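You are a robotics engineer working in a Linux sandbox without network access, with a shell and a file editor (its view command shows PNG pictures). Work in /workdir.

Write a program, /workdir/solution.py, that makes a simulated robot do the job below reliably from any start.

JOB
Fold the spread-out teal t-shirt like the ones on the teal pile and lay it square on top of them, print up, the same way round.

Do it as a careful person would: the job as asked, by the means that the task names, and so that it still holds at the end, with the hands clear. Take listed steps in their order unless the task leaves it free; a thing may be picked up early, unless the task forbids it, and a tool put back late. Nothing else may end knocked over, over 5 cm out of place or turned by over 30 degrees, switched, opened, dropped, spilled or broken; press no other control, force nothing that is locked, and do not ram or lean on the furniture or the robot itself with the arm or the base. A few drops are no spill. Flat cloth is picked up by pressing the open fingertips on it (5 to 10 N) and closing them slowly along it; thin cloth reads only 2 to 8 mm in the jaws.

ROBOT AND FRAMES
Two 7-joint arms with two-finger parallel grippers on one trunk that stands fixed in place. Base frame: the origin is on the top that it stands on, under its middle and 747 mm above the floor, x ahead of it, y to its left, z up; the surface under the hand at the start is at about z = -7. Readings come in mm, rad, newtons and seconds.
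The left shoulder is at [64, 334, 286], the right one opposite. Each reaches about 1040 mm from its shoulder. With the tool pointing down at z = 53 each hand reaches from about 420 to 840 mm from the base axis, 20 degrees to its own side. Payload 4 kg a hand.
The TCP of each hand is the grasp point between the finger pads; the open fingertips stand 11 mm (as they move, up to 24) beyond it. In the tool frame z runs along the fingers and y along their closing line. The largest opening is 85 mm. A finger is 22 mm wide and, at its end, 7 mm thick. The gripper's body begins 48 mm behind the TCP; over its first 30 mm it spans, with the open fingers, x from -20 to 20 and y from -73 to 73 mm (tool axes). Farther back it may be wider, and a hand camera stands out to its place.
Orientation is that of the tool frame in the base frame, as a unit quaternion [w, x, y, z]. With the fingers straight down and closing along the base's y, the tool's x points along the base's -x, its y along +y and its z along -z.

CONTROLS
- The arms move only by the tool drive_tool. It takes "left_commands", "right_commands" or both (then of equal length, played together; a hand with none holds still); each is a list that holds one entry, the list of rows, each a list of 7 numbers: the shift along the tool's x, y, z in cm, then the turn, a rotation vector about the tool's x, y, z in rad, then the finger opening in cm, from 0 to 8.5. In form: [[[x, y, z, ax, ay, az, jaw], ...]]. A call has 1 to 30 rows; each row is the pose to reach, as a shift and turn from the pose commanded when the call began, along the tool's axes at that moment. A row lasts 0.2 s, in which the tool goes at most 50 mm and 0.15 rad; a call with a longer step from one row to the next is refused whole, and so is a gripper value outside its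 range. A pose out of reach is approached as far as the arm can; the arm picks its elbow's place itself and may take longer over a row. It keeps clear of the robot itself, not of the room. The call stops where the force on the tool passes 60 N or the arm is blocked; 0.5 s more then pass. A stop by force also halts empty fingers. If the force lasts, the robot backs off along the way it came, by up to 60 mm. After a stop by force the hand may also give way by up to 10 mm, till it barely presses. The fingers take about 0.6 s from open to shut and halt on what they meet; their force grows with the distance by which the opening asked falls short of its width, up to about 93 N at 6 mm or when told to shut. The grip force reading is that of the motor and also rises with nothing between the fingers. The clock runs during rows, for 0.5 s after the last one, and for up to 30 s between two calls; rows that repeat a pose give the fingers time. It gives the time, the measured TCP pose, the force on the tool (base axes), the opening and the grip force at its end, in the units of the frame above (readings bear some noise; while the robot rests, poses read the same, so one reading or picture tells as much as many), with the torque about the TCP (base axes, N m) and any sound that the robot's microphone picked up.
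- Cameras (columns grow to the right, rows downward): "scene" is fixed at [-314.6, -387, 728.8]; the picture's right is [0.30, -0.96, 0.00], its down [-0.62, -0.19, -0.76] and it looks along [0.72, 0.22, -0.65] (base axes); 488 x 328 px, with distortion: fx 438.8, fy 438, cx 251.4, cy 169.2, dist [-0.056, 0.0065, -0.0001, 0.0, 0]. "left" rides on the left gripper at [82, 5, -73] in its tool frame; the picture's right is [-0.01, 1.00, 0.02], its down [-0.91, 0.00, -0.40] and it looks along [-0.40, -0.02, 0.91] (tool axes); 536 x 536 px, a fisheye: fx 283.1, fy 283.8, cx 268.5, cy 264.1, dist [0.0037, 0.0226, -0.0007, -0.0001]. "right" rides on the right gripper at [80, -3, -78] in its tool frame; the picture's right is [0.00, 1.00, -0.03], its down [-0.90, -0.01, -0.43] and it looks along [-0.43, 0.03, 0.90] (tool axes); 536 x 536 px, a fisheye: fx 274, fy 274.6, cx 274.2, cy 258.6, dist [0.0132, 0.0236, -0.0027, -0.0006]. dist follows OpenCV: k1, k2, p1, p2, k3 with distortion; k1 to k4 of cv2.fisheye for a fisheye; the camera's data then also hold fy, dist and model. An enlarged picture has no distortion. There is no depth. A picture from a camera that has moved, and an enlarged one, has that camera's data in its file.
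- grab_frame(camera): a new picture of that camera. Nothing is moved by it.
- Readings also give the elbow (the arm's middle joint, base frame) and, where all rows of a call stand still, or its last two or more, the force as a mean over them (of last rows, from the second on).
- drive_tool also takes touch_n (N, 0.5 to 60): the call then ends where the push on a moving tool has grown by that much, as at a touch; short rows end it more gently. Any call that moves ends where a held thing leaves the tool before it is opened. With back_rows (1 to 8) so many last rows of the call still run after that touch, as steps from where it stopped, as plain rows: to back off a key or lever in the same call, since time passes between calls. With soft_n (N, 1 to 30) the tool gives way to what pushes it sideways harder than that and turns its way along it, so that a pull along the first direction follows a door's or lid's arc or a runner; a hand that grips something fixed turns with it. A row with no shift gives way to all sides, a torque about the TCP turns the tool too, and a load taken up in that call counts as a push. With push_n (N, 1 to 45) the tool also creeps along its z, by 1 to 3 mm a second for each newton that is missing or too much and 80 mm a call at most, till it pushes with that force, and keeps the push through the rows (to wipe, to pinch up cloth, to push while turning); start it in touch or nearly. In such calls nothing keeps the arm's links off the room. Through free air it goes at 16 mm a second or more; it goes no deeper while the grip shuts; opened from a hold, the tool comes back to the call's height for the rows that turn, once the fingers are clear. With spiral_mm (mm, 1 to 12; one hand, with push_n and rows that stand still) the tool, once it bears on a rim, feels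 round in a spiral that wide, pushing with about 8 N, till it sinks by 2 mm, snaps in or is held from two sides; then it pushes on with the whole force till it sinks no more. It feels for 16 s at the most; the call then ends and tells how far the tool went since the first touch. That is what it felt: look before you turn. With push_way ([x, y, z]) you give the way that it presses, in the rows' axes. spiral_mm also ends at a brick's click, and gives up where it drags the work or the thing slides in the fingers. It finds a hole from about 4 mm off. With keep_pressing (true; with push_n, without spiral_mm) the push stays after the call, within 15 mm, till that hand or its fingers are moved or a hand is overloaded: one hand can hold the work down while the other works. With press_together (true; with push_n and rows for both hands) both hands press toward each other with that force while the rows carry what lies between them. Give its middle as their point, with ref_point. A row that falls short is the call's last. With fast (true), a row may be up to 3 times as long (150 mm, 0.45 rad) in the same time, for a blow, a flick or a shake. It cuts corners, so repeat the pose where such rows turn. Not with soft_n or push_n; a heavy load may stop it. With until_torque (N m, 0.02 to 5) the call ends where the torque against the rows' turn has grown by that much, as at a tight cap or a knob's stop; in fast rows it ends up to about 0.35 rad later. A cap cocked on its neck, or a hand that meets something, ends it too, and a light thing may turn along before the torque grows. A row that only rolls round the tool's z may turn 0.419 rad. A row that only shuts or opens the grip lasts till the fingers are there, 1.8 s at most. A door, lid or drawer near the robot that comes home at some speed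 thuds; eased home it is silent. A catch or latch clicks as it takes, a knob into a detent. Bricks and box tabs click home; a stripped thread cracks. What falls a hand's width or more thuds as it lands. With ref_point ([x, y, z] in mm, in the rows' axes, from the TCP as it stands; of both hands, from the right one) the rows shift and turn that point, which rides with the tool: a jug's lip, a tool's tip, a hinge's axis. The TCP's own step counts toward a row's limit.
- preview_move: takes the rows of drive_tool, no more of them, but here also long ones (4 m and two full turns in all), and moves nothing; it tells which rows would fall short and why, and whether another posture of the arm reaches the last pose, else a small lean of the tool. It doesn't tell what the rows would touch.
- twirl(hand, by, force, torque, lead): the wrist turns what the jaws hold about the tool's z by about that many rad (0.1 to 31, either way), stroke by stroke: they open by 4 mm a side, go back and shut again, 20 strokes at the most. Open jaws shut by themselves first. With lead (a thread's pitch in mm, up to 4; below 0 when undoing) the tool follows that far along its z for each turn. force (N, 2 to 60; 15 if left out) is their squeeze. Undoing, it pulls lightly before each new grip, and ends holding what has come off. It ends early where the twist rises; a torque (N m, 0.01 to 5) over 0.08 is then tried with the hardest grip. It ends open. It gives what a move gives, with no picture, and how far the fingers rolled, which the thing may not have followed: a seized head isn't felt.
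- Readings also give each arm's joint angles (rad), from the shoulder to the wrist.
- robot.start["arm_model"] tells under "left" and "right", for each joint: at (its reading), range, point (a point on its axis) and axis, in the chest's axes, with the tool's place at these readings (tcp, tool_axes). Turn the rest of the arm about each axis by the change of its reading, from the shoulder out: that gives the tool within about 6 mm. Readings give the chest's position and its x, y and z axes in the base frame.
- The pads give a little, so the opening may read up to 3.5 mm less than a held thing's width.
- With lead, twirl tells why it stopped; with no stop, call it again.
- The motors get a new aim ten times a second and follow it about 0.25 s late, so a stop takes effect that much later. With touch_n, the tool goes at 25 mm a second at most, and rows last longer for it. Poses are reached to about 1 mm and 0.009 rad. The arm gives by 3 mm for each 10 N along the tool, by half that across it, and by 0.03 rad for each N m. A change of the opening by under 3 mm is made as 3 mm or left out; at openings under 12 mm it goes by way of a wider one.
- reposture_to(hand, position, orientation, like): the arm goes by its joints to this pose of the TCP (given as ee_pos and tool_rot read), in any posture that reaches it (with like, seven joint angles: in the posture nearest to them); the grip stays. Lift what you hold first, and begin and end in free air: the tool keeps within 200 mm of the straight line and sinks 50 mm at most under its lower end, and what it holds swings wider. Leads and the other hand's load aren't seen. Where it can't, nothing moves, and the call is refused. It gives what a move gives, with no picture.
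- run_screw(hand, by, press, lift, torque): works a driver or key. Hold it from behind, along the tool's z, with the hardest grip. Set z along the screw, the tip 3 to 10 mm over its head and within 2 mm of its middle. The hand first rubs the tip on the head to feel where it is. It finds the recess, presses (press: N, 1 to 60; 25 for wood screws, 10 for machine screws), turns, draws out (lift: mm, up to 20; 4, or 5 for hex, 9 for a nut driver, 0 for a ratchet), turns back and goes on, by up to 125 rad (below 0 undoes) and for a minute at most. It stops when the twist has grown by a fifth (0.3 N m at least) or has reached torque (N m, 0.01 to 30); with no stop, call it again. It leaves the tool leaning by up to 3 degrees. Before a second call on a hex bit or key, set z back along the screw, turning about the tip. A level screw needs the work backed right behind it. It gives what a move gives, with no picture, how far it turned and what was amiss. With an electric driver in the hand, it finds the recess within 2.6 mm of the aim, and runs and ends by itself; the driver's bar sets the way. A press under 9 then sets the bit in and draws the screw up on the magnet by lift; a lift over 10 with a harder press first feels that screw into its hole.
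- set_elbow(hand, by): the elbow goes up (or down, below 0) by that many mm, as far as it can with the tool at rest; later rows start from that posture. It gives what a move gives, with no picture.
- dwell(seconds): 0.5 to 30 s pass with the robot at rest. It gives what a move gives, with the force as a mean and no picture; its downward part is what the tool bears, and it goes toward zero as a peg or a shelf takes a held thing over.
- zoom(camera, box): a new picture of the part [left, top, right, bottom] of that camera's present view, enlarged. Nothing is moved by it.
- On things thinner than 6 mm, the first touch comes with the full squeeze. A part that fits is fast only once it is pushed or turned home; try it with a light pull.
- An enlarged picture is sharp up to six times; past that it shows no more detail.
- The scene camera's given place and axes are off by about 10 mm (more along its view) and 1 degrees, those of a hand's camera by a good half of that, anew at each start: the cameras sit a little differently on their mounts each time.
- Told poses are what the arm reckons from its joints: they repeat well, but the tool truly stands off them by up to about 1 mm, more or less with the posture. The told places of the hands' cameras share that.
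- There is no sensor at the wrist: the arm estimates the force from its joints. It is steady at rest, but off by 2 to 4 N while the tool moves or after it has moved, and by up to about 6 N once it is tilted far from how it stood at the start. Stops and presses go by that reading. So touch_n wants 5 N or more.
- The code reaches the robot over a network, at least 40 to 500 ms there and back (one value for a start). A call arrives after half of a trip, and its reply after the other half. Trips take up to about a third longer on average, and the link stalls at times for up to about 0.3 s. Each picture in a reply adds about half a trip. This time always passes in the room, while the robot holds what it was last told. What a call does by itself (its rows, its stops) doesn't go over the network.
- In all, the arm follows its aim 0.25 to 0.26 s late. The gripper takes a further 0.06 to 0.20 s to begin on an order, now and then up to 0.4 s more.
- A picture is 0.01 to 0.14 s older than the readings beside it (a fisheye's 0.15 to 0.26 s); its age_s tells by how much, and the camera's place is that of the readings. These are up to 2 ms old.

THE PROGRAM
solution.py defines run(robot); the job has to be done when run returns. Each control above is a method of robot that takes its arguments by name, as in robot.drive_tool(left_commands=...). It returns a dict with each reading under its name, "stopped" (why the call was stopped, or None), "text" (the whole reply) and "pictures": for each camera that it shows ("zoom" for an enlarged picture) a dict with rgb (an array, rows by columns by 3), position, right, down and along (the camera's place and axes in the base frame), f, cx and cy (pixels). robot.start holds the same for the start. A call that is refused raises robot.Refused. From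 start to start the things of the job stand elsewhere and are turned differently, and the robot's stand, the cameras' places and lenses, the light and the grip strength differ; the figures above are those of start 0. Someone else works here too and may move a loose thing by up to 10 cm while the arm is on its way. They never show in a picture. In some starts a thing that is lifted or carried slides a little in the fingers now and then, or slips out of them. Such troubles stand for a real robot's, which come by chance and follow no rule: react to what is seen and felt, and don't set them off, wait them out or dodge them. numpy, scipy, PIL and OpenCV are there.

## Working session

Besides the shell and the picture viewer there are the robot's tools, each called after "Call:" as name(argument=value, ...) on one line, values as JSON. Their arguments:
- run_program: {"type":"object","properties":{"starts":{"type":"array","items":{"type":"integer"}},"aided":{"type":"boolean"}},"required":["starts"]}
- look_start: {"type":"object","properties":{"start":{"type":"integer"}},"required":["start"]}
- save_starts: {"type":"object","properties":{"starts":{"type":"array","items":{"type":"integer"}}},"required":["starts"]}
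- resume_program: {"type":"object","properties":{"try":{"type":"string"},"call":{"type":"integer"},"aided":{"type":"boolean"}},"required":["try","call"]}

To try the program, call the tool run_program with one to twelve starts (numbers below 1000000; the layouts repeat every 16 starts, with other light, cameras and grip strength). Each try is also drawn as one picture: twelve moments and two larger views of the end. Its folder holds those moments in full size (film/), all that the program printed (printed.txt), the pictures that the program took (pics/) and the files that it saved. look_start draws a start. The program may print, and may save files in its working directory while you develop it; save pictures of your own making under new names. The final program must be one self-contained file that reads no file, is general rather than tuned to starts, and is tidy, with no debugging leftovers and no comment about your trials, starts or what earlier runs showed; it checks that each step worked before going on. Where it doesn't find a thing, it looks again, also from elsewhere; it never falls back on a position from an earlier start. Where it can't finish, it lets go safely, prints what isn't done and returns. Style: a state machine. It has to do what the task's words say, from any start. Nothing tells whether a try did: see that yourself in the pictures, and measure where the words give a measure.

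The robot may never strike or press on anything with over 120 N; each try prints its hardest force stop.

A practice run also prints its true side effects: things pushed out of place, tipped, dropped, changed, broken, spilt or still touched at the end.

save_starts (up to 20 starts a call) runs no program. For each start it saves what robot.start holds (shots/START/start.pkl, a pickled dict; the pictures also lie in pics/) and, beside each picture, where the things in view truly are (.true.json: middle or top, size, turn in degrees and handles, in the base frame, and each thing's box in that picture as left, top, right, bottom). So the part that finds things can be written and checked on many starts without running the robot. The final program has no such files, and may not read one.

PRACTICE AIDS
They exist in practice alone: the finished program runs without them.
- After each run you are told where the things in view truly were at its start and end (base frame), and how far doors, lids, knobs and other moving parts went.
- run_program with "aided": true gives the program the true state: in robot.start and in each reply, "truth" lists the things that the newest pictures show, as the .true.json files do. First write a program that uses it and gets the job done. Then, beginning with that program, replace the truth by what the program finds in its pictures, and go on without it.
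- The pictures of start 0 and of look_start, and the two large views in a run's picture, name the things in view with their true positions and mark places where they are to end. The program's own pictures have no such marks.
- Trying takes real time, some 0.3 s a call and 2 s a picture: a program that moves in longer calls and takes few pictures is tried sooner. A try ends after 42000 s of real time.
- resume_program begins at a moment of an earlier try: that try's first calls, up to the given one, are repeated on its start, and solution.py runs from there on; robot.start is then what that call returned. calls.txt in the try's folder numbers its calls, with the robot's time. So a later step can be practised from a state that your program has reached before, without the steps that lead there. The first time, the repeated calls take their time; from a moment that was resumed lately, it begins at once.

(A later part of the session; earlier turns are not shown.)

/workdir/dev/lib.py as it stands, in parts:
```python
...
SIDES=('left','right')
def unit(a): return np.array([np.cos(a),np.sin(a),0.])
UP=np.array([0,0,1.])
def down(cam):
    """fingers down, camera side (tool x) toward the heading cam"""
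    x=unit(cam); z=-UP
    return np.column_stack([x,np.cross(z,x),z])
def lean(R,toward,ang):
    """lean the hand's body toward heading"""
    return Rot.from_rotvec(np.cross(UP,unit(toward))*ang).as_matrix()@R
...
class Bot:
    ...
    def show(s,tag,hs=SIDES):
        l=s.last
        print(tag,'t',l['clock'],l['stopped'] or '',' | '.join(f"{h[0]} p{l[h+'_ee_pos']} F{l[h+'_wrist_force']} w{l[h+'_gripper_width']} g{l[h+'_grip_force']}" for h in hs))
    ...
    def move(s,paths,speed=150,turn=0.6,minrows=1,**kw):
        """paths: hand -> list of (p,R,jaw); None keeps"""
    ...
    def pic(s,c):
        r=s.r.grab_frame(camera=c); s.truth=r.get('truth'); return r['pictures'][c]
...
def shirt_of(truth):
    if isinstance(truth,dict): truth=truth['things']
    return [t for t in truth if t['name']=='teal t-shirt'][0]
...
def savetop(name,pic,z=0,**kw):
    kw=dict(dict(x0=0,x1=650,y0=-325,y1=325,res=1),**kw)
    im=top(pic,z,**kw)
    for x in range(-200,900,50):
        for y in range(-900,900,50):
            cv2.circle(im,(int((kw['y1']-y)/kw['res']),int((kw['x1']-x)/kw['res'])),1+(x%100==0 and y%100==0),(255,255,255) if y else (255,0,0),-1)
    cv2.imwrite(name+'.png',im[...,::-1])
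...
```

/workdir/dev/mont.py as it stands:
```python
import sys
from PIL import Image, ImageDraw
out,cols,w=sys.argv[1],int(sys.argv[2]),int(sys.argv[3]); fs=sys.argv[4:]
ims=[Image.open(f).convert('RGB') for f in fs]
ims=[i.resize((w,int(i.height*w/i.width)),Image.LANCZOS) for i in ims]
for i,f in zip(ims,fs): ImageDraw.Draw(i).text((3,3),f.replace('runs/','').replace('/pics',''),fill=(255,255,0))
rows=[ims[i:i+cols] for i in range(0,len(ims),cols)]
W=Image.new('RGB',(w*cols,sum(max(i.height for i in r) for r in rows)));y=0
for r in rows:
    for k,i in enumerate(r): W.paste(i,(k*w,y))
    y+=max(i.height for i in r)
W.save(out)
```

Call:
resume_program(try="006_start11", call=2, aided=true)

```text
start 11: the program ran to its end; ended at 75 s after 24 calls; force stops 0; side effects: none; picture: runs/008_start11/film.png
truly, at the start (base frame, mm): teal t-shirt middle [279.0, -6.0, 2.0], its own corners (two of the hem, then the upper outer ends) [[79.0, 100.0, 2.0], [120.0, -166.0, 4.0], [398.0, -199.0, 3.0], [334.0, 214.0, 3.0]], the middle of its top edge [439.0, 19.0, 2.0], 100% lying open; folded teal t-shirt middle [266.0, -409.0, 30.0], turned -75.0 degrees; folded teal t-shirt middle [266.0, -418.0, 10.0], turned -77.0 degrees; spray bottle middle [567.0, -590.0, 135.0], turned 94.0 degrees
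truly, at the end (base frame, mm): teal t-shirt middle [284.0, -25.0, 7.0], its own corners (two of the hem, then the upper outer ends) [[99.0, -7.0, 2.0], [118.0, -93.0, 1.0], [362.0, -34.0, 1.0], [379.0, -18.0, 7.0]], the middle of its top edge [433.0, 8.0, 2.0], 58% lying open; folded teal t-shirt middle [266.0, -409.0, 30.0], turned -75.0 degrees; folded teal t-shirt middle [266.0, -418.0, 10.0], turned -77.0 degrees; spray bottle middle [567.0, -590.0, 135.0], turned 94.0 degrees
.8] w2.7 g45.6
    [[86.0, 42.0, 3.0], [116.0, -123.0, 1.0], [363.0, -36.0, 1.0], [340.0, 160.0, 2.0]] [441.0, -30.0, 2.0] 23.0 [[340.0, 160.0, 2.0], [86.0, 42.0, 3.0], [118.0, -153.0, 12.0], [448.0, -102.0, 9.0]]
up t 39.7  l p[131.6, -159.5, 121.2] F[-0.7, 0.0, 1.2] w19.7 g0.0 | r p[428.3, -114.4, 121.1] F[-0.3, -0.4, 1.4] w19.7 g0.0
look t 41.9  l p[299.9, 0.4, 299.1] F[-1.6, 0.6, 0.4] w85.3 g0.0 | r p[429.6, -350.7, 197.7] F[1.1, 0.9, -0.2] w29.7 g0.1
    [[85.0, 42.0, 2.0], [117.0, -120.0, 2.0], [362.0, -36.0, 1.0], [340.0, 160.0, 2.0]] [441.0, -30.0, 2.0] 19.0 [[340.0, 160.0, 2.0], [85.0, 42.0, 2.0], [121.0, -160.0, 10.0], [442.0, -113.0, 4.0]]
0.1657130164631277 [107.18653112 -90.65748315   0.        ]
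above t 45.0  l p[106.3, -11.3, 31.5] F[-0.7, 0.7, 1.2] w25.9 g0.0 | r p[402.2, 37.4, 29.3] F[0.7, 0.5, 0.4] w26.7 g0.1
press t 46.8  l p[106.2, -11.8, 26.2] F[-0.5, 1.1, 6.5] w25.9 g0.1 | r p[402.7, 37.7, 25.8] F[-0.8, -0.5, 7.5] w26.7 g0.7
closed t 62.4  l p[106.3, -12.2, 26.5] F[-0.7, 0.8, 6.2] w1.6 g28.8 | r p[403.1, 37.7, 26.3] F[-0.4, 0.3, 7.0] w3.2 g42.8
lift t 64.8  l p[116.9, -73.2, 111.9] F[0.6, 1.4, 0.3] w1.6 g28.5 | r p[419.6, -70.1, 175.2] F[-1.0, 1.5, 0.1] w3.2 g42.7
    [[125.0, -56.0, 39.0], [133.0, -102.0, 1.0], [362.0, -34.0, 1.0], [377.0, -27.0, 44.0]] [446.0, -62.0, 84.0] 162.0 [[463.0, -68.0, 41.0], [105.0, -75.0, 88.0], [132.0, -138.0, 3.0], [451.0, -97.0, 10.0]]
down t 67.3  l p[106.2, -7.4, 40.6] F[-0.9, 0.9, 1.7] w1.6 g27.7 | r p[400.9, 40.5, 39.6] F[-0.2, -2.2, 0.8] w3.2 g43.3
    [[105.0, -36.0, 1.0], [126.0, -105.0, 1.0], [362.0, -34.0, 1.0], [379.0, -27.0, 8.0]] [437.0, -18.0, 2.0] 28.0 [[426.0, 41.0, 17.0], [95.0, -13.0, 18.0], [127.0, -141.0, 2.0], [446.0, -98.0, 10.0]]
drag t 68.7  l p[100.6, 23.4, 31.3] F[0.3, -0.4, 2.5] w1.6 g28.1 | r p[394.7, 72.2, 30.0] F[1.0, -1.9, 1.5] w3.2 g42.5
    [[100.0, -6.0, 1.0], [118.0, -93.0, 1.0], [362.0, -34.0, 1.0], [380.0, -18.0, 7.0]] [432.0, 10.0, 2.0] 22.0 [[420.0, 73.0, 7.0], [90.0, 18.0, 8.0], [118.0, -127.0, 8.0], [433.0, -89.0, 9.0]]
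up t 71.4  l p[98.8, 30.6, 121.1] F[-0.9, 0.7, 0.5] w19.7 g0.0 | r p[395.0, 78.2, 120.1] F[0.4, 0.1, -0.4] w20.0 g0.1
look t 74.8  l p[300.1, 0.8, 298.3] F[-1.3, 0.8, 1.1] w85.3 g0.0 | r p[430.9, -349.4, 196.9] F[0.1, -1.4, 0.7] w30.0 g0.1
    [[99.0, -7.0, 2.0], [118.0, -93.0, 1.0], [362.0, -34.0, 1.0], [379.0, -18.0, 7.0]] [433.0, 8.0, 2.0] 23.0 [[413.0, 80.0, 7.0], [98.0, 31.0, 6.0], [119.0, -127.0, 7.0], [433.0, -89.0, 8.0]]
379.3463590145111
```

```bash
cd /workdir; R=runs/008_start11; cat $R/calls.txt | tr '\n' ';'; head -9 $R/printed.txt;  python3 dev/mont.py pics/m.png 4 480 $(ls $R/pics/*.png | tail -8 | head -3) $R/fold1.png $(ls $R/pics/*.png | tail -4 | head -3) $R/fold2.png
```

```text
1 8.4 s reposture_to;2 19.9 s reposture_to;3 21.5 s drive_tool;4 23.4 s drive_tool;5 30.9 s drive_tool;6 33.3 s drive_tool;7 33.4 s grab_frame;8 35.8 s drive_tool;9 36.0 s grab_frame;10 37.2 s drive_tool;11 37.3 s grab_frame;12 39.7 s drive_tool;13 41.9 s drive_tool;14 42.0 s grab_frame;15 45.0 s drive_tool;16 46.8 s drive_tool;17 62.4 s drive_tool;18 64.8 s drive_tool;19 65.0 s grab_frame;20 67.3 s drive_tool;21 67.5 s grab_frame;22 68.7 s drive_tool;23 68.8 s grab_frame;24 71.4 s drive_tool;25 74.8 s drive_tool;26 74.9 s grab_frame;above t 21.5  l p[123.9, -108.8, 32.9] F[-1.1, 0.7, 1.5] w25.9 g0.0 | r p[420.0, -62.7, 31.8] F[0.4, -0.4, 1.8] w26.5 g0.1
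press t 23.4  l p[124.0, -108.9, 26.2] F[-0.7, 1.4, 5.4] w25.9 g0.0 | r p[419.8, -63.0, 26.2] F[-0.4, -0.8, 6.3] w26.5 g0.1
closed t 30.9  l p[124.5, -109.6, 27.1] F[0.9, 0.1, 5.0] w2.7 g58.2 | r p[420.6, -62.7, 26.2] F[0.6, -0.3, 6.9] w2.7 g45.6
lift t 33.3  l p[114.1, -45.4, 112.2] F[1.0, 0.3, 0.3] w2.7 g57.6 | r p[403.1, 44.9, 175.2] F[-1.2, -0.5, -0.2] w2.7 g45.3
    [[90.0, 69.0, 2.0], [115.0, -48.0, 49.0], [381.0, 15.0, 34.0], [333.0, 204.0, 1.0]] [431.0, 63.0, 81.0] 159.0 [[446.0, 77.0, 42.0], [323.0, 209.0, 2.0], [90.0, 69.0, 2.0], [107.0, -52.0, 77.0]]
down t 35.8  l p[124.1, -112.1, 40.7] F[0.1, 2.1, 0.3] w2.4 g58.0 | r p[420.5, -68.2, 40.1] F[0.8, 1.0, 1.5] w2.7 g45.3
    [[81.0, 78.0, 2.0], [112.0, -93.0, 1.0], [361.0, -12.0, 1.0], [336.0, 198.0, 2.0]] [437.0, 3.0, 2.0] 28.0 [[336.0, 198.0, 2.0], [81.0, 78.0, 2.0], [116.0, -118.0, 9.0], [441.0, -61.0, 20.0]]
drag t 37.2  l p[130.2, -154.2, 30.7] F[-0.9, 0.5, 1.9] w2.7 g57.8 | r p[427.1, -109.1, 30.0] F[0.0, 1.8, 1.8] w2.7 g45.6
    [[86.0, 42.0, 3.0], [116.0, -123.0, 1.0], [363.0, -36.0, 1.0], [340.0, 160.0, 2.0]] [441.0, -30.0, 2.0] 23.0 [[340.0, 160.0, 2.0], [86.0, 42.0, 3.0], [118.0, -153.0, 12.0], [448.0, -102.0, 9.0]]
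```

View /workdir/pics/m.png

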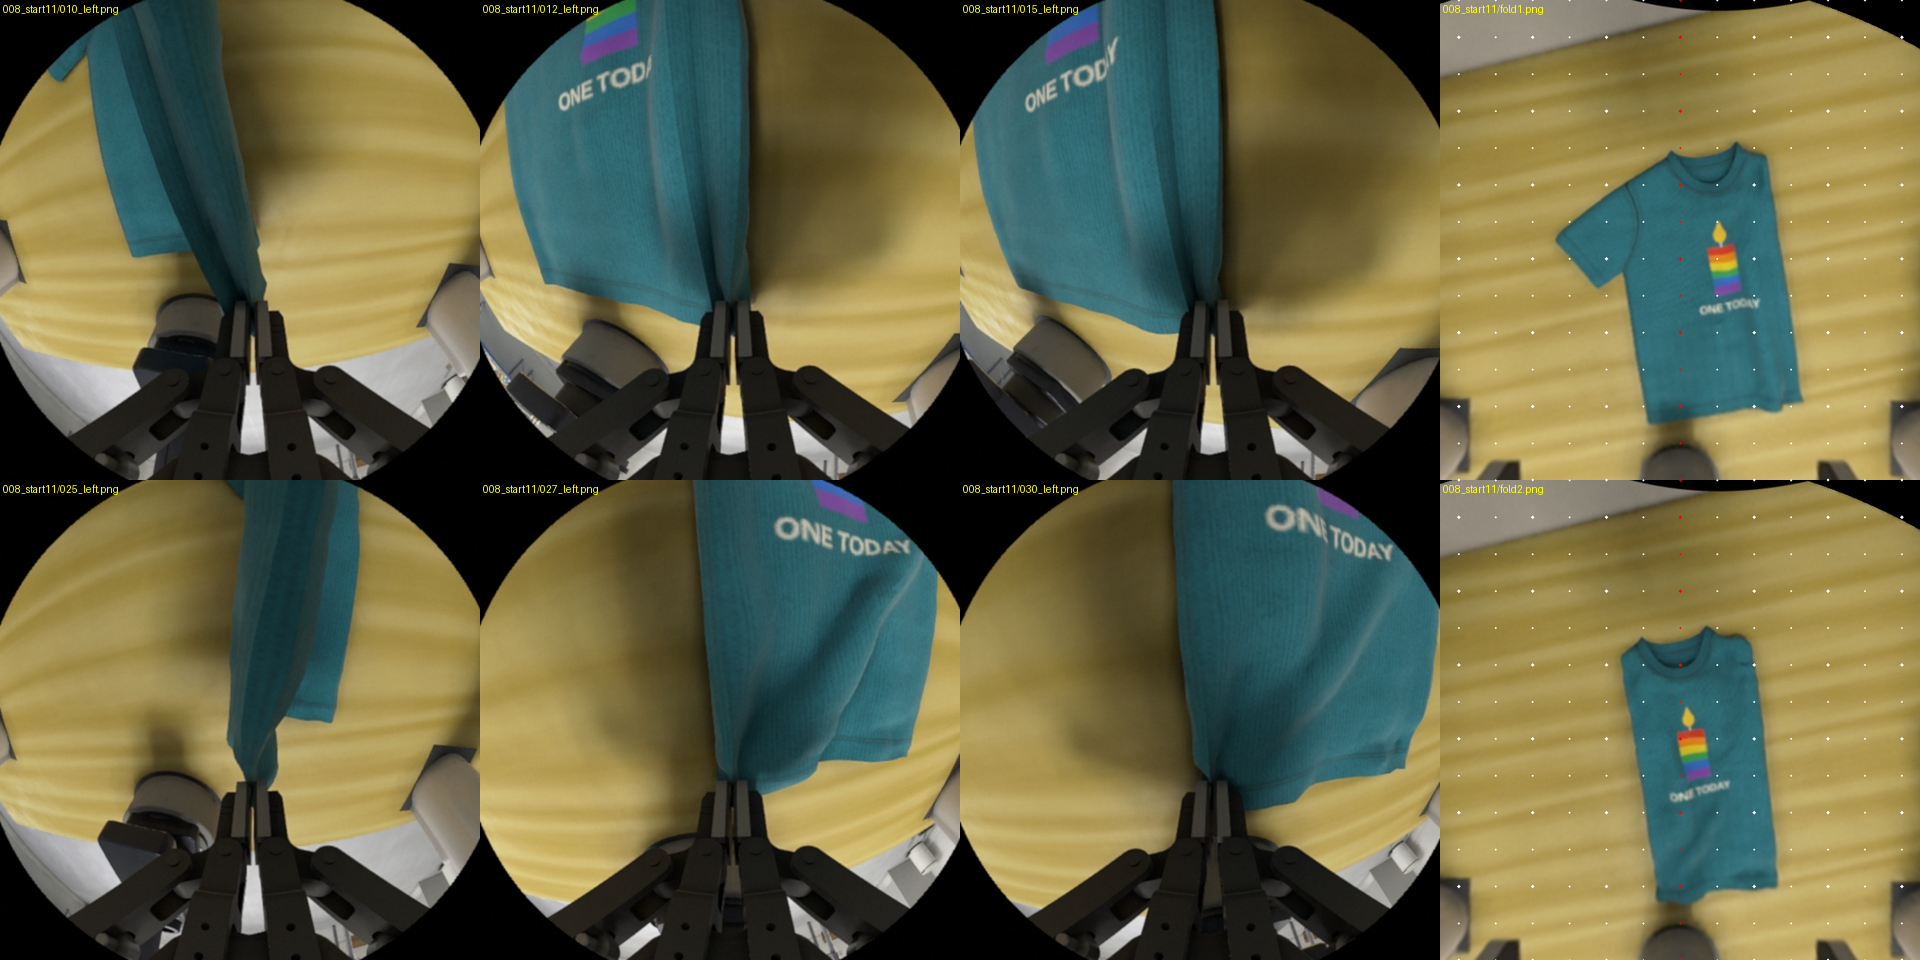

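```bash
cd /workdir; cat >> dev/lib.py <<'E'
def path(*w): return {h:[k[h] for k in w] for h in w[0]}
def brief(b):
    T=shirt_of(b.truth); print('   ',T)
def tip(p,R,j=None): return (np.asarray(p,float)-23*R[:,2],R,j)
E
cat > dev/e6.py <<'E'
def run(robot):
    b=Bot(robot); t0=time.time()
    a=np.radians(8); u=unit(a); v=np.cross(UP,u); P=np.array([278,-24,0.]); R=down(a-np.pi/2); J=40
    b.move({'left':[(np.array([300,260,120.]),lean(down(-np.pi/2+a),a+np.pi/2,0.0),85)]},speed=240,turn=.7)
    b.move({'left':[(np.array([350,200,110.]),lean(down(-np.pi/2+a),a+np.pi/2,1.1),85)],'right':[tip(P+70*UP,R,J)]},speed=240,turn=.7)
    b.move({'right':[tip(P+14*UP,R,J)]}); b.show('above')
    b.move({'right':[(None,None,None)]},minrows=7,push_n=7); b.show('press')
    b.move({'right':[(None,None,0),(None,None,0)]}); b.show('closed')
    b.pic('left')
    b.move({'right':[tip(P+90*UP,R)]},speed=100); b.pic('left'); brief(b)
    b.move({'right':[tip(P+240*UP,R)]},speed=100); b.pic('left'); brief(b); b.pic('right'); b.show('hang')
    a=np.radians(15); u=unit(a); v=np.cross(UP,u); C=np.array([266,-409,40.]); E=C-86*u
    R=down(a-np.pi/2); RL=lean(R,a-np.pi/2,.33)
    b.move({'right':[tip(E+185*u+200*UP,R)]},speed=150); b.show('over')
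    b.move({'right':[tip(E+175*u+165*UP,R),tip(E+95*u+100*UP,R),tip(E+25*u+40*UP,RL),tip(E+22*UP,RL)]},speed=100); b.show('laid')
    b.pic('right'); brief(b)
    b.move({'right':[tip(E+22*UP,RL,30),tip(E+22*UP,RL,30),tip(E+80*UP,RL,30)]}); b.show('open')
    b.move({'right':[(np.array([330,-440,200.]),down(0),85)]},speed=240,turn=.7)
    savetop('end',b.pic('right'),50,x0=100,x1=420,y0=-570,y1=-250,res=.5); brief(b)
    print(time.time()-t0)
E
cat dev/lib.py dev/e6.py > solution.py
```

```text
(no output)
```

Call:
resume_program(try="008_start11", call=26, aided=true)

```text
start 11: the program ran to its end; ended at 105 s after 17 calls; force stops 0; side effects: none; picture: runs/009_start11/film.png
truly, at the start (base frame, mm): teal t-shirt middle [279.0, -6.0, 2.0], its own corners (two of the hem, then the upper outer ends) [[79.0, 100.0, 2.0], [120.0, -166.0, 4.0], [398.0, -199.0, 3.0], [334.0, 214.0, 3.0]], the middle of its top edge [439.0, 19.0, 2.0], 100% lying open; folded teal t-shirt middle [266.0, -409.0, 30.0], turned -75.0 degrees; folded teal t-shirt middle [266.0, -418.0, 10.0], turned -77.0 degrees; spray bottle middle [567.0, -590.0, 135.0], turned 94.0 degrees
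truly, at the end (base frame, mm): teal t-shirt middle [265.0, -401.0, 57.0], its own corners (two of the hem, then the upper outer ends) [[312.0, -315.0, 33.0], [315.0, -445.0, 54.0], [350.0, -446.0, 44.0], [342.0, -330.0, 40.0]], the middle of its top edge [329.0, -392.0, 42.0], 26% lying open; folded teal t-shirt middle [266.0, -409.0, 30.0], turned -75.0 degrees; folded teal t-shirt middle [266.0, -418.0, 10.0], turned -77.0 degrees; spray bottle middle [567.0, -590.0, 135.0], turned 94.0 degrees
above t 82.8  l p[351.4, 199.4, 109.6] F[0.3, 0.9, 1.4] w85.3 g0.1 | r p[278.5, -25.7, 36.3] F[-0.1, 0.0, 0.6] w39.2 g0.1
press t 84.8  l p[351.4, 199.4, 109.6] F[0.2, 0.9, 1.7] w85.3 g0.1 | r p[278.4, -26.1, 26.7] F[1.5, 1.4, 1.5] w39.2 g0.1
closed t 87.0  l p[351.4, 199.4, 109.6] F[0.6, 1.0, 1.7] w85.3 g0.1 | r p[278.0, -25.9, 26.9] F[0.9, -0.5, 2.8] w2.7 g57.6
    {'name': 'teal t-shirt', 'centre': [282.0, -25.0, 25.0], 'corners': [[389.0, 66.0, 14.0], [141.0, 54.0, 7.0], [174.0, -113.0, 10.0], [392.0, -103.0, 18.0]], 'top_z': 101.0, 'own_corners': [[129.0, 19.0, 2.0], [166.0, -84.0, 1.0], [339.0, -42.0, 1.0], [359.0, -29.0, 8.0]], 'lies_open': 0.39, 'neck': [403.0, -8.0, 3.0]}
    {'name': 'teal t-shirt', 'centre': [279.0, -22.0, 145.0], 'corners': [[323.0, 33.0, 91.0], [224.0, 60.0, 89.0], [233.0, -90.0, 74.0], [350.0, -44.0, 97.0]], 'top_z': 251.0, 'own_corners': [[242.0, 49.0, 62.0], [245.0, -80.0, 65.0], [296.0, -68.0, 70.0], [277.0, 19.0, 48.0]], 'lies_open': 0.16, 'neck': [279.0, -28.0, 79.0]}
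hang t 91.3  l p[351.4, 199.3, 109.6] F[0.5, 0.9, 1.6] w85.3 g0.1 | r p[277.4, -23.4, 262.6] F[0.8, -0.7, -1.1] w2.7 g57.9
over t 95.6  l p[351.4, 199.4, 109.6] F[0.5, 0.9, 1.6] w85.3 g0.1 | r p[360.5, -381.9, 263.0] F[-0.1, 0.7, 0.9] w2.7 g57.9
laid t 100.2  l p[351.4, 199.4, 109.6] F[0.4, 0.9, 1.6] w85.3 g0.0 | r p[183.8, -438.1, 83.6] F[2.0, 0.7, 1.2] w2.7 g58.0
    {'name': 'teal t-shirt', 'centre': [264.0, -403.0, 58.0], 'corners': [[341.0, -331.0, 41.0], [172.0, -404.0, 56.0], [186.0, -463.0, 63.0], [354.0, -459.0, 46.0]], 'top_z': 97.0, 'own_corners': [[311.0, -314.0, 35.0], [315.0, -446.0, 55.0], [350.0, -446.0, 45.0], [341.0, -331.0, 41.0]], 'lies_open': 0.26, 'neck': [328.0, -392.0, 43.0]}
open t 102.2  l p[351.4, 199.4, 109.6] F[0.3, 0.8, 1.7] w85.3 g0.1 | r p[184.1, -438.3, 142.0] F[1.7, 0.5, -0.6] w30.0 g0.1
    {'name': 'teal t-shirt', 'centre': [265.0, -401.0, 57.0], 'corners': [[342.0, -330.0, 40.0], [168.0, -402.0, 62.0], [203.0, -474.0, 62.0], [355.0, -459.0, 44.0]], 'top_z': 90.0, 'own_corners': [[312.0, -315.0, 33.0], [315.0, -445.0, 54.0], [350.0, -446.0, 44.0], [342.0, -330.0, 40.0]], 'lies_open': 0.26, 'neck': [329.0, -392.0, 42.0]}
247.20750498771667
```

```bash
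cd /workdir; R=runs/009_start11; python3 dev/mont.py pics/m.png 3 540 $(ls $R/pics/*.png | tail -6 | head -5) $R/end.png
```

```text
(no output)
```

View /workdir/pics/m.png

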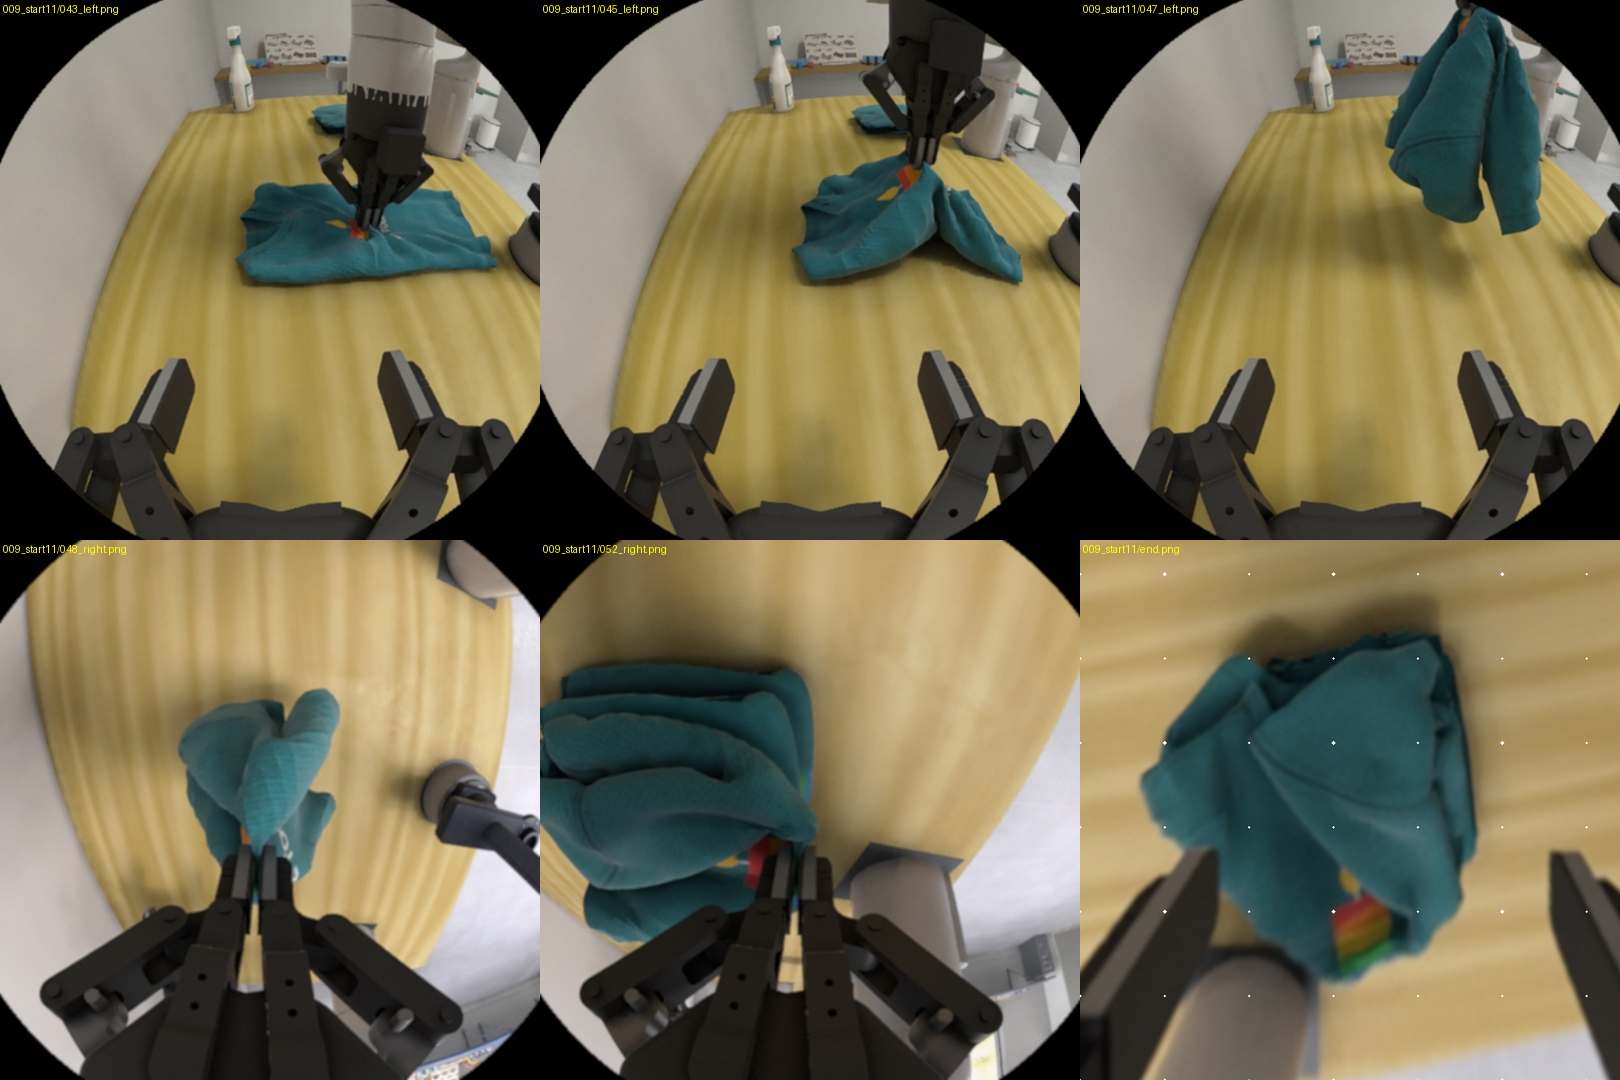

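```bash
cd /workdir; cat > dev/e7.py <<'E'
def ori(a,side,fwd):
    R=down(a-np.pi/2)
    return lean(lean(R,a+np.pi/2,side),a,fwd)
def run(robot):
    b=Bot(robot); t0=time.time()
    a=np.radians(8); P=np.array([278,-24,0.]); J=36
    def two(P,a,ls=.25,lf=0,rs=-.25,rf=0,j=None,t=58):
        v=unit(a+np.pi/2)
        return {'left':tip(P+t*v,ori(a,ls,lf),j),'right':tip(P-t*v,ori(a,rs,rf),j)}
    b.move({'left':[tip(P+150*UP+[0,100,0],ori(a,.25,0),J)],'right':[tip(P+150*UP+[50,-150,0],ori(a,0,0),J)]},speed=240,turn=.7)
    b.move(path(two(P+70*UP,a,rs=-.1),two(P+14*UP,a,rs=-.1))); b.show('above')
    b.move({h:[(None,None,None)] for h in SIDES},minrows=12,push_n=8); b.show('press')
    b.move({h:[(None,None,0),(None,None,0)] for h in SIDES}); b.show('closed')
    b.pic('left')
    b.move(path(two(P+90*UP,a,rs=-.1)),speed=100); b.pic('left'); brief(b)
    b.move(path(two(P+240*UP,a,rs=-.1)),speed=100); b.pic('left'); brief(b); b.pic('right'); b.pic('scene'); b.show('hang')
    a=np.radians(15); u=unit(a); v=np.cross(UP,u); C=np.array([266,-409,40.]); E=C-86*u
    b.move(path(two(np.array([370,-200,240.]),a,rs=-.1),two(E+185*u+200*UP,a,ls=.35,rs=-.1)),speed=150); b.show('over'); b.pic('right'); brief(b)
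    b.move(path(two(E+175*u+165*UP,a,.35,0,-.1),two(E+95*u+100*UP,a,.25,.1,-.25),two(E+25*u+40*UP,a,.12,.2,-.35),two(E+22*UP,a,.12,.22,-.35)),speed=100); b.show('laid'); print(b.last['text'])
    b.pic('right'); brief(b)
    w=two(E+22*UP,a,.12,.22,-.35,j=25)
    b.move(path(w,w,two(E+90*UP,a,.12,.22,-.35))); b.show('open')
    b.move({'left':[(np.array([330,-200,150.]),ori(a,.6,0),85)],'right':[(np.array([300,-500,200.]),down(-.8),85)]},speed=240,turn=.7)
    b.move({'left':[(np.array([300,-250,90.]),ori(0,1.0,0),85)],'right':[(np.array([300,-430,220.]),down(0),85)]},speed=240,turn=.7)
    b.pic('left')
    savetop('end',b.pic('right'),55,x0=100,x1=420,y0=-570,y1=-250,res=.5); brief(b)
    print(time.time()-t0)
E
cat dev/lib.py dev/e7.py > solution.py
```

```text
(no output)
```

Call:
resume_program(try="008_start11", call=26, aided=true)

```text
start 11: the program ran to its end; ended at 109 s after 20 calls; force stops 0; side effects: none; picture: runs/010_start11/film.png
truly, at the start (base frame, mm): teal t-shirt middle [279.0, -6.0, 2.0], its own corners (two of the hem, then the upper outer ends) [[79.0, 100.0, 2.0], [120.0, -166.0, 4.0], [398.0, -199.0, 3.0], [334.0, 214.0, 3.0]], the middle of its top edge [439.0, 19.0, 2.0], 100% lying open; folded teal t-shirt middle [266.0, -409.0, 30.0], turned -75.0 degrees; folded teal t-shirt middle [266.0, -418.0, 10.0], turned -77.0 degrees; spray bottle middle [567.0, -590.0, 135.0], turned 94.0 degrees
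truly, at the end (base frame, mm): teal t-shirt middle [243.0, -418.0, 50.0], its own corners (two of the hem, then the upper outer ends) [[306.0, -338.0, 49.0], [331.0, -487.0, 18.0], [297.0, -441.0, 45.0], [285.0, -397.0, 45.0]], the middle of its top edge [324.0, -386.0, 44.0], 32% lying open; folded teal t-shirt middle [266.0, -409.0, 30.0], turned -75.0 degrees; folded teal t-shirt middle [266.0, -418.0, 10.0], turned -77.0 degrees; spray bottle middle [567.0, -590.0, 135.0], turned 94.0 degrees
102.0, 75.0], [279.0, -63.0, 125.0], [272.0, -20.0, 117.0]], 'lies_open': 0.14, 'neck': [293.0, -16.0, 82.0]}
hang t 93.8  l p[269.6, 39.9, 260.9] F[-1.0, 0.2, 0.6] w5.7 g6.6 | r p[286.3, -84.2, 260.9] F[2.2, 1.2, -0.5] w4.1 g48.6
over t 97.8  l p[345.6, -319.1, 260.4] F[0.6, -0.5, -0.1] w5.7 g5.8 | r p[376.5, -443.1, 259.0] F[0.8, 0.8, 1.3] w4.1 g49.0
    {'name': 'teal t-shirt', 'centre': [365.0, -386.0, 165.0], 'corners': [[398.0, -299.0, 112.0], [312.0, -317.0, 82.0], [350.0, -469.0, 90.0], [417.0, -475.0, 117.0]], 'top_z': 252.0, 'own_corners': [[347.0, -332.0, 74.0], [373.0, -459.0, 72.0], [371.0, -422.0, 123.0], [359.0, -379.0, 117.0]], 'lies_open': 0.13, 'neck': [380.0, -370.0, 81.0]}
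laid t 101.6  l p[171.7, -371.3, 83.4] F[-1.4, 0.7, 2.0] w3.5 g57.9 | r p[198.6, -494.3, 80.4] F[2.7, 0.8, 0.1] w4.1 g48.7
clock: 101.6
left_ee_pos: [171.7, -371.3, 83.4]
left_tool_rot: [0.126, 0.791, -0.598, -0.019]
left_wrist_force: [-1.4, 0.7, 2.0]
left_moment: [-0.05, -0.43, -0.02]
left_gripper_width: 3.5
left_grip_force: 57.9
left_joint angles: [1.236, 1.094, -0.239, 0.815, -0.007, 1.114, -0.035]
left_elbow: [187.9, -20.9, 480.1]
right_ee_pos: [198.6, -494.3, 80.4]
right_tool_rot: [-0.108, 0.78, -0.601, -0.14]
right_wrist_force: [2.7, 0.8, 0.1]
right_moment: [0.0, 0.46, 0.17]
right_gripper_width: 4.1
right_grip_force: 48.7
right_joint angles: [-0.614, 0.513, 0.541, 2.279, -0.433, 0.826, 0.19]
right_elbow: [227.0, -456.0, 651.0]
left joints allow a turn about the tool's z of: [1.396, -3.316]
right joints allow a turn about the tool's z of: [1.396, -5.061]
chest position: [0.1, -0.0, 285.9]
chest axes: [[1.0, 0.0, 0.0], [0.0, 1.0, 0.0], [0.0, 0.0, 1.0]]
    {'name': 'teal t-shirt', 'centre': [242.0, -418.0, 50.0], 'corners': [[338.0, -491.0, 27.0], [284.0, -306.0, 42.0], [154.0, -356.0, 48.0], [196.0, -512.0, 39.0]], 'top_z': 74.0, 'own_corners': [[305.0, -338.0, 50.0], [331.0, -488.0, 19.0], [297.0, -441.0, 46.0], [285.0, -397.0, 45.0]], 'lies_open': 0.31, 'neck': [324.0, -386.0, 46.0]}
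open t 103.5  l p[172.1, -370.6, 151.5] F[-0.3, 0.7, 0.4] w24.8 g0.0 | r p[198.8, -495.0, 148.4] F[0.9, 0.5, -0.5] w25.1 g0.0
    {'name': 'teal t-shirt', 'centre': [243.0, -418.0, 50.0], 'corners': [[338.0, -490.0, 26.0], [284.0, -306.0, 41.0], [152.0, -355.0, 49.0], [198.0, -514.0, 39.0]], 'top_z': 72.0, 'own_corners': [[306.0, -338.0, 49.0], [331.0, -487.0, 18.0], [297.0, -441.0, 45.0], [285.0, -397.0, 45.0]], 'lies_open': 0.32, 'neck': [324.0, -386.0, 44.0]}
282.16758370399475
```

```bash
cd /workdir; R=runs/010_start11; head -5 $R/printed.txt; tail -21 $R/calls.txt | tr '\n' ';'; python3 dev/mont.py pics/m.png 3 540 $(ls $R/pics/*.png | tail -9 | head -8) $R/end.png
```

```text
above t 80.9  l p[270.4, 38.5, 35.5] F[-0.3, 0.7, 2.1] w35.9 g0.1 | r p[285.7, -85.5, 36.3] F[0.8, -0.4, 1.9] w35.9 g0.0
press t 83.9  l p[270.6, 36.4, 28.3] F[-1.0, 1.4, 7.5] w35.9 g1.0 | r p[286.3, -84.8, 27.3] F[0.3, -0.2, 7.6] w35.9 g0.7
closed t 89.7  l p[270.9, 35.6, 29.3] F[-0.1, 1.1, 8.2] w5.9 g8.3 | r p[286.6, -84.2, 28.8] F[2.0, -0.7, 8.6] w8.1 g7.1
    {'name': 'teal t-shirt', 'centre': [279.0, -26.0, 33.0], 'corners': [[374.0, 72.0, 7.0], [149.0, 43.0, 5.0], [169.0, -119.0, 10.0], [387.0, -98.0, 8.0]], 'top_z': 101.0, 'own_corners': [[151.0, 4.0, 2.0], [170.0, -88.0, 1.0], [315.0, -47.0, 1.0], [330.0, -31.0, 3.0]], 'lies_open': 0.42, 'neck': [389.0, -2.0, 2.0]}
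    {'name': 'teal t-shirt', 'centre': [277.0, -27.0, 165.0], 'corners': [[312.0, 58.0, 107.0], [225.0, 47.0, 84.0], [250.0, -110.0, 94.0], [318.0, -124.0, 119.0]], 'top_z': 251.0, 'own_corners': [[257.0, 26.0, 73.0], [272.0, -102.0, 75.0], [279.0, -63.0, 125.0], [272.0, -20.0, 117.0]], 'lies_open': 0.14, 'neck': [293.0, -16.0, 82.0]}
26 74.9 s grab_frame;27 78.7 s drive_tool;28 80.9 s drive_tool;29 83.9 s drive_tool;30 89.7 s drive_tool;31 89.8 s grab_frame;32 91.5 s drive_tool;33 91.5 s grab_frame;34 93.8 s drive_tool;35 93.9 s grab_frame;36 94.0 s grab_frame;37 94.2 s grab_frame;38 97.8 s drive_tool;39 97.9 s grab_frame;40 101.6 s drive_tool;41 101.7 s grab_frame;42 103.5 s drive_tool;43 106.2 s drive_tool;44 108.7 s drive_tool;45 108.8 s grab_frame;46 109.0 s grab_frame;
```

View /workdir/pics/m.png

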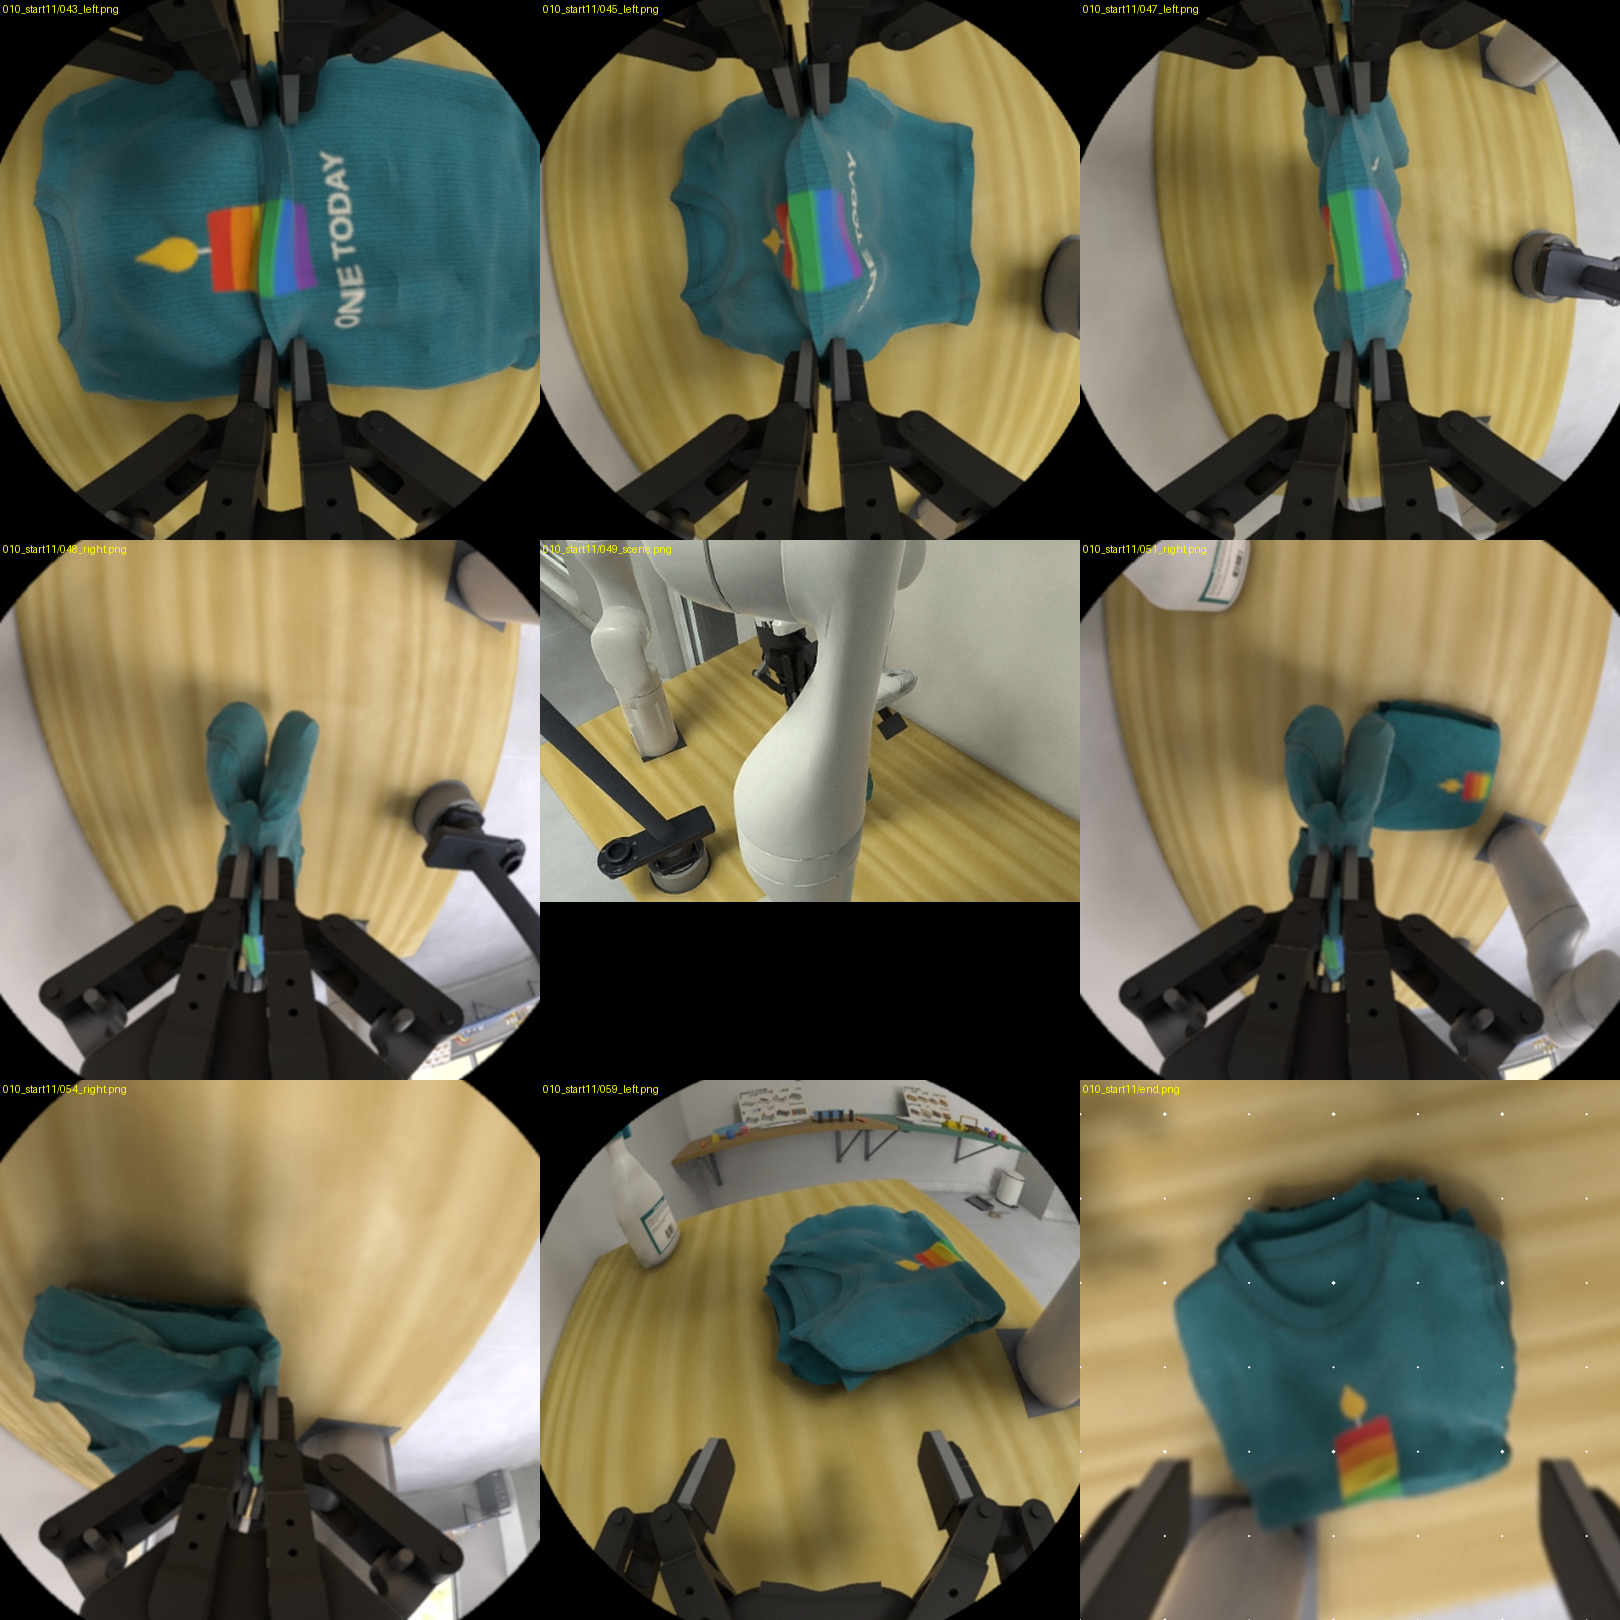

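Call:
save_starts(starts=[16,17,18,19,20,21,22,23,24,25,26,27,28,29,30,31])

```text
shots/16: start.pkl, pics/000_scene.true.json, pics/000_right.true.json, pics/000_left.true.json
shots/17: start.pkl, pics/000_scene.true.json, pics/000_right.true.json, pics/000_left.true.json
shots/18: start.pkl, pics/000_scene.true.json, pics/000_right.true.json, pics/000_left.true.json
shots/19: start.pkl, pics/000_scene.true.json, pics/000_right.true.json, pics/000_left.true.json
shots/20: start.pkl, pics/000_scene.true.json, pics/000_right.true.json, pics/000_left.true.json
shots/21: start.pkl, pics/000_scene.true.json, pics/000_right.true.json, pics/000_left.true.json
shots/22: start.pkl, pics/000_scene.true.json, pics/000_right.true.json, pics/000_left.true.json
shots/23: start.pkl, pics/000_scene.true.json, pics/000_right.true.json, pics/000_left.true.json
shots/24: start.pkl, pics/000_scene.true.json, pics/000_right.true.json, pics/000_left.true.json
shots/25: start.pkl, pics/000_scene.true.json, pics/000_right.true.json, pics/000_left.true.json
shots/26: start.pkl, pics/000_scene.true.json, pics/000_right.true.json, pics/000_left.true.json
shots/27: start.pkl, pics/000_scene.true.json, pics/000_right.true.json, pics/000_left.true.json
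shots/28: start.pkl, pics/000_scene.true.json, pics/000_right.true.json, pics/000_left.true.json
shots/29: start.pkl, pics/000_scene.true.json, pics/000_right.true.json, pics/000_left.true.json
shots/30: start.pkl, pics/000_scene.true.json, pics/000_right.true.json, pics/000_left.true.json
shots/31: start.pkl, pics/000_scene.true.json, pics/000_right.true.json, pics/000_left.true.json
```

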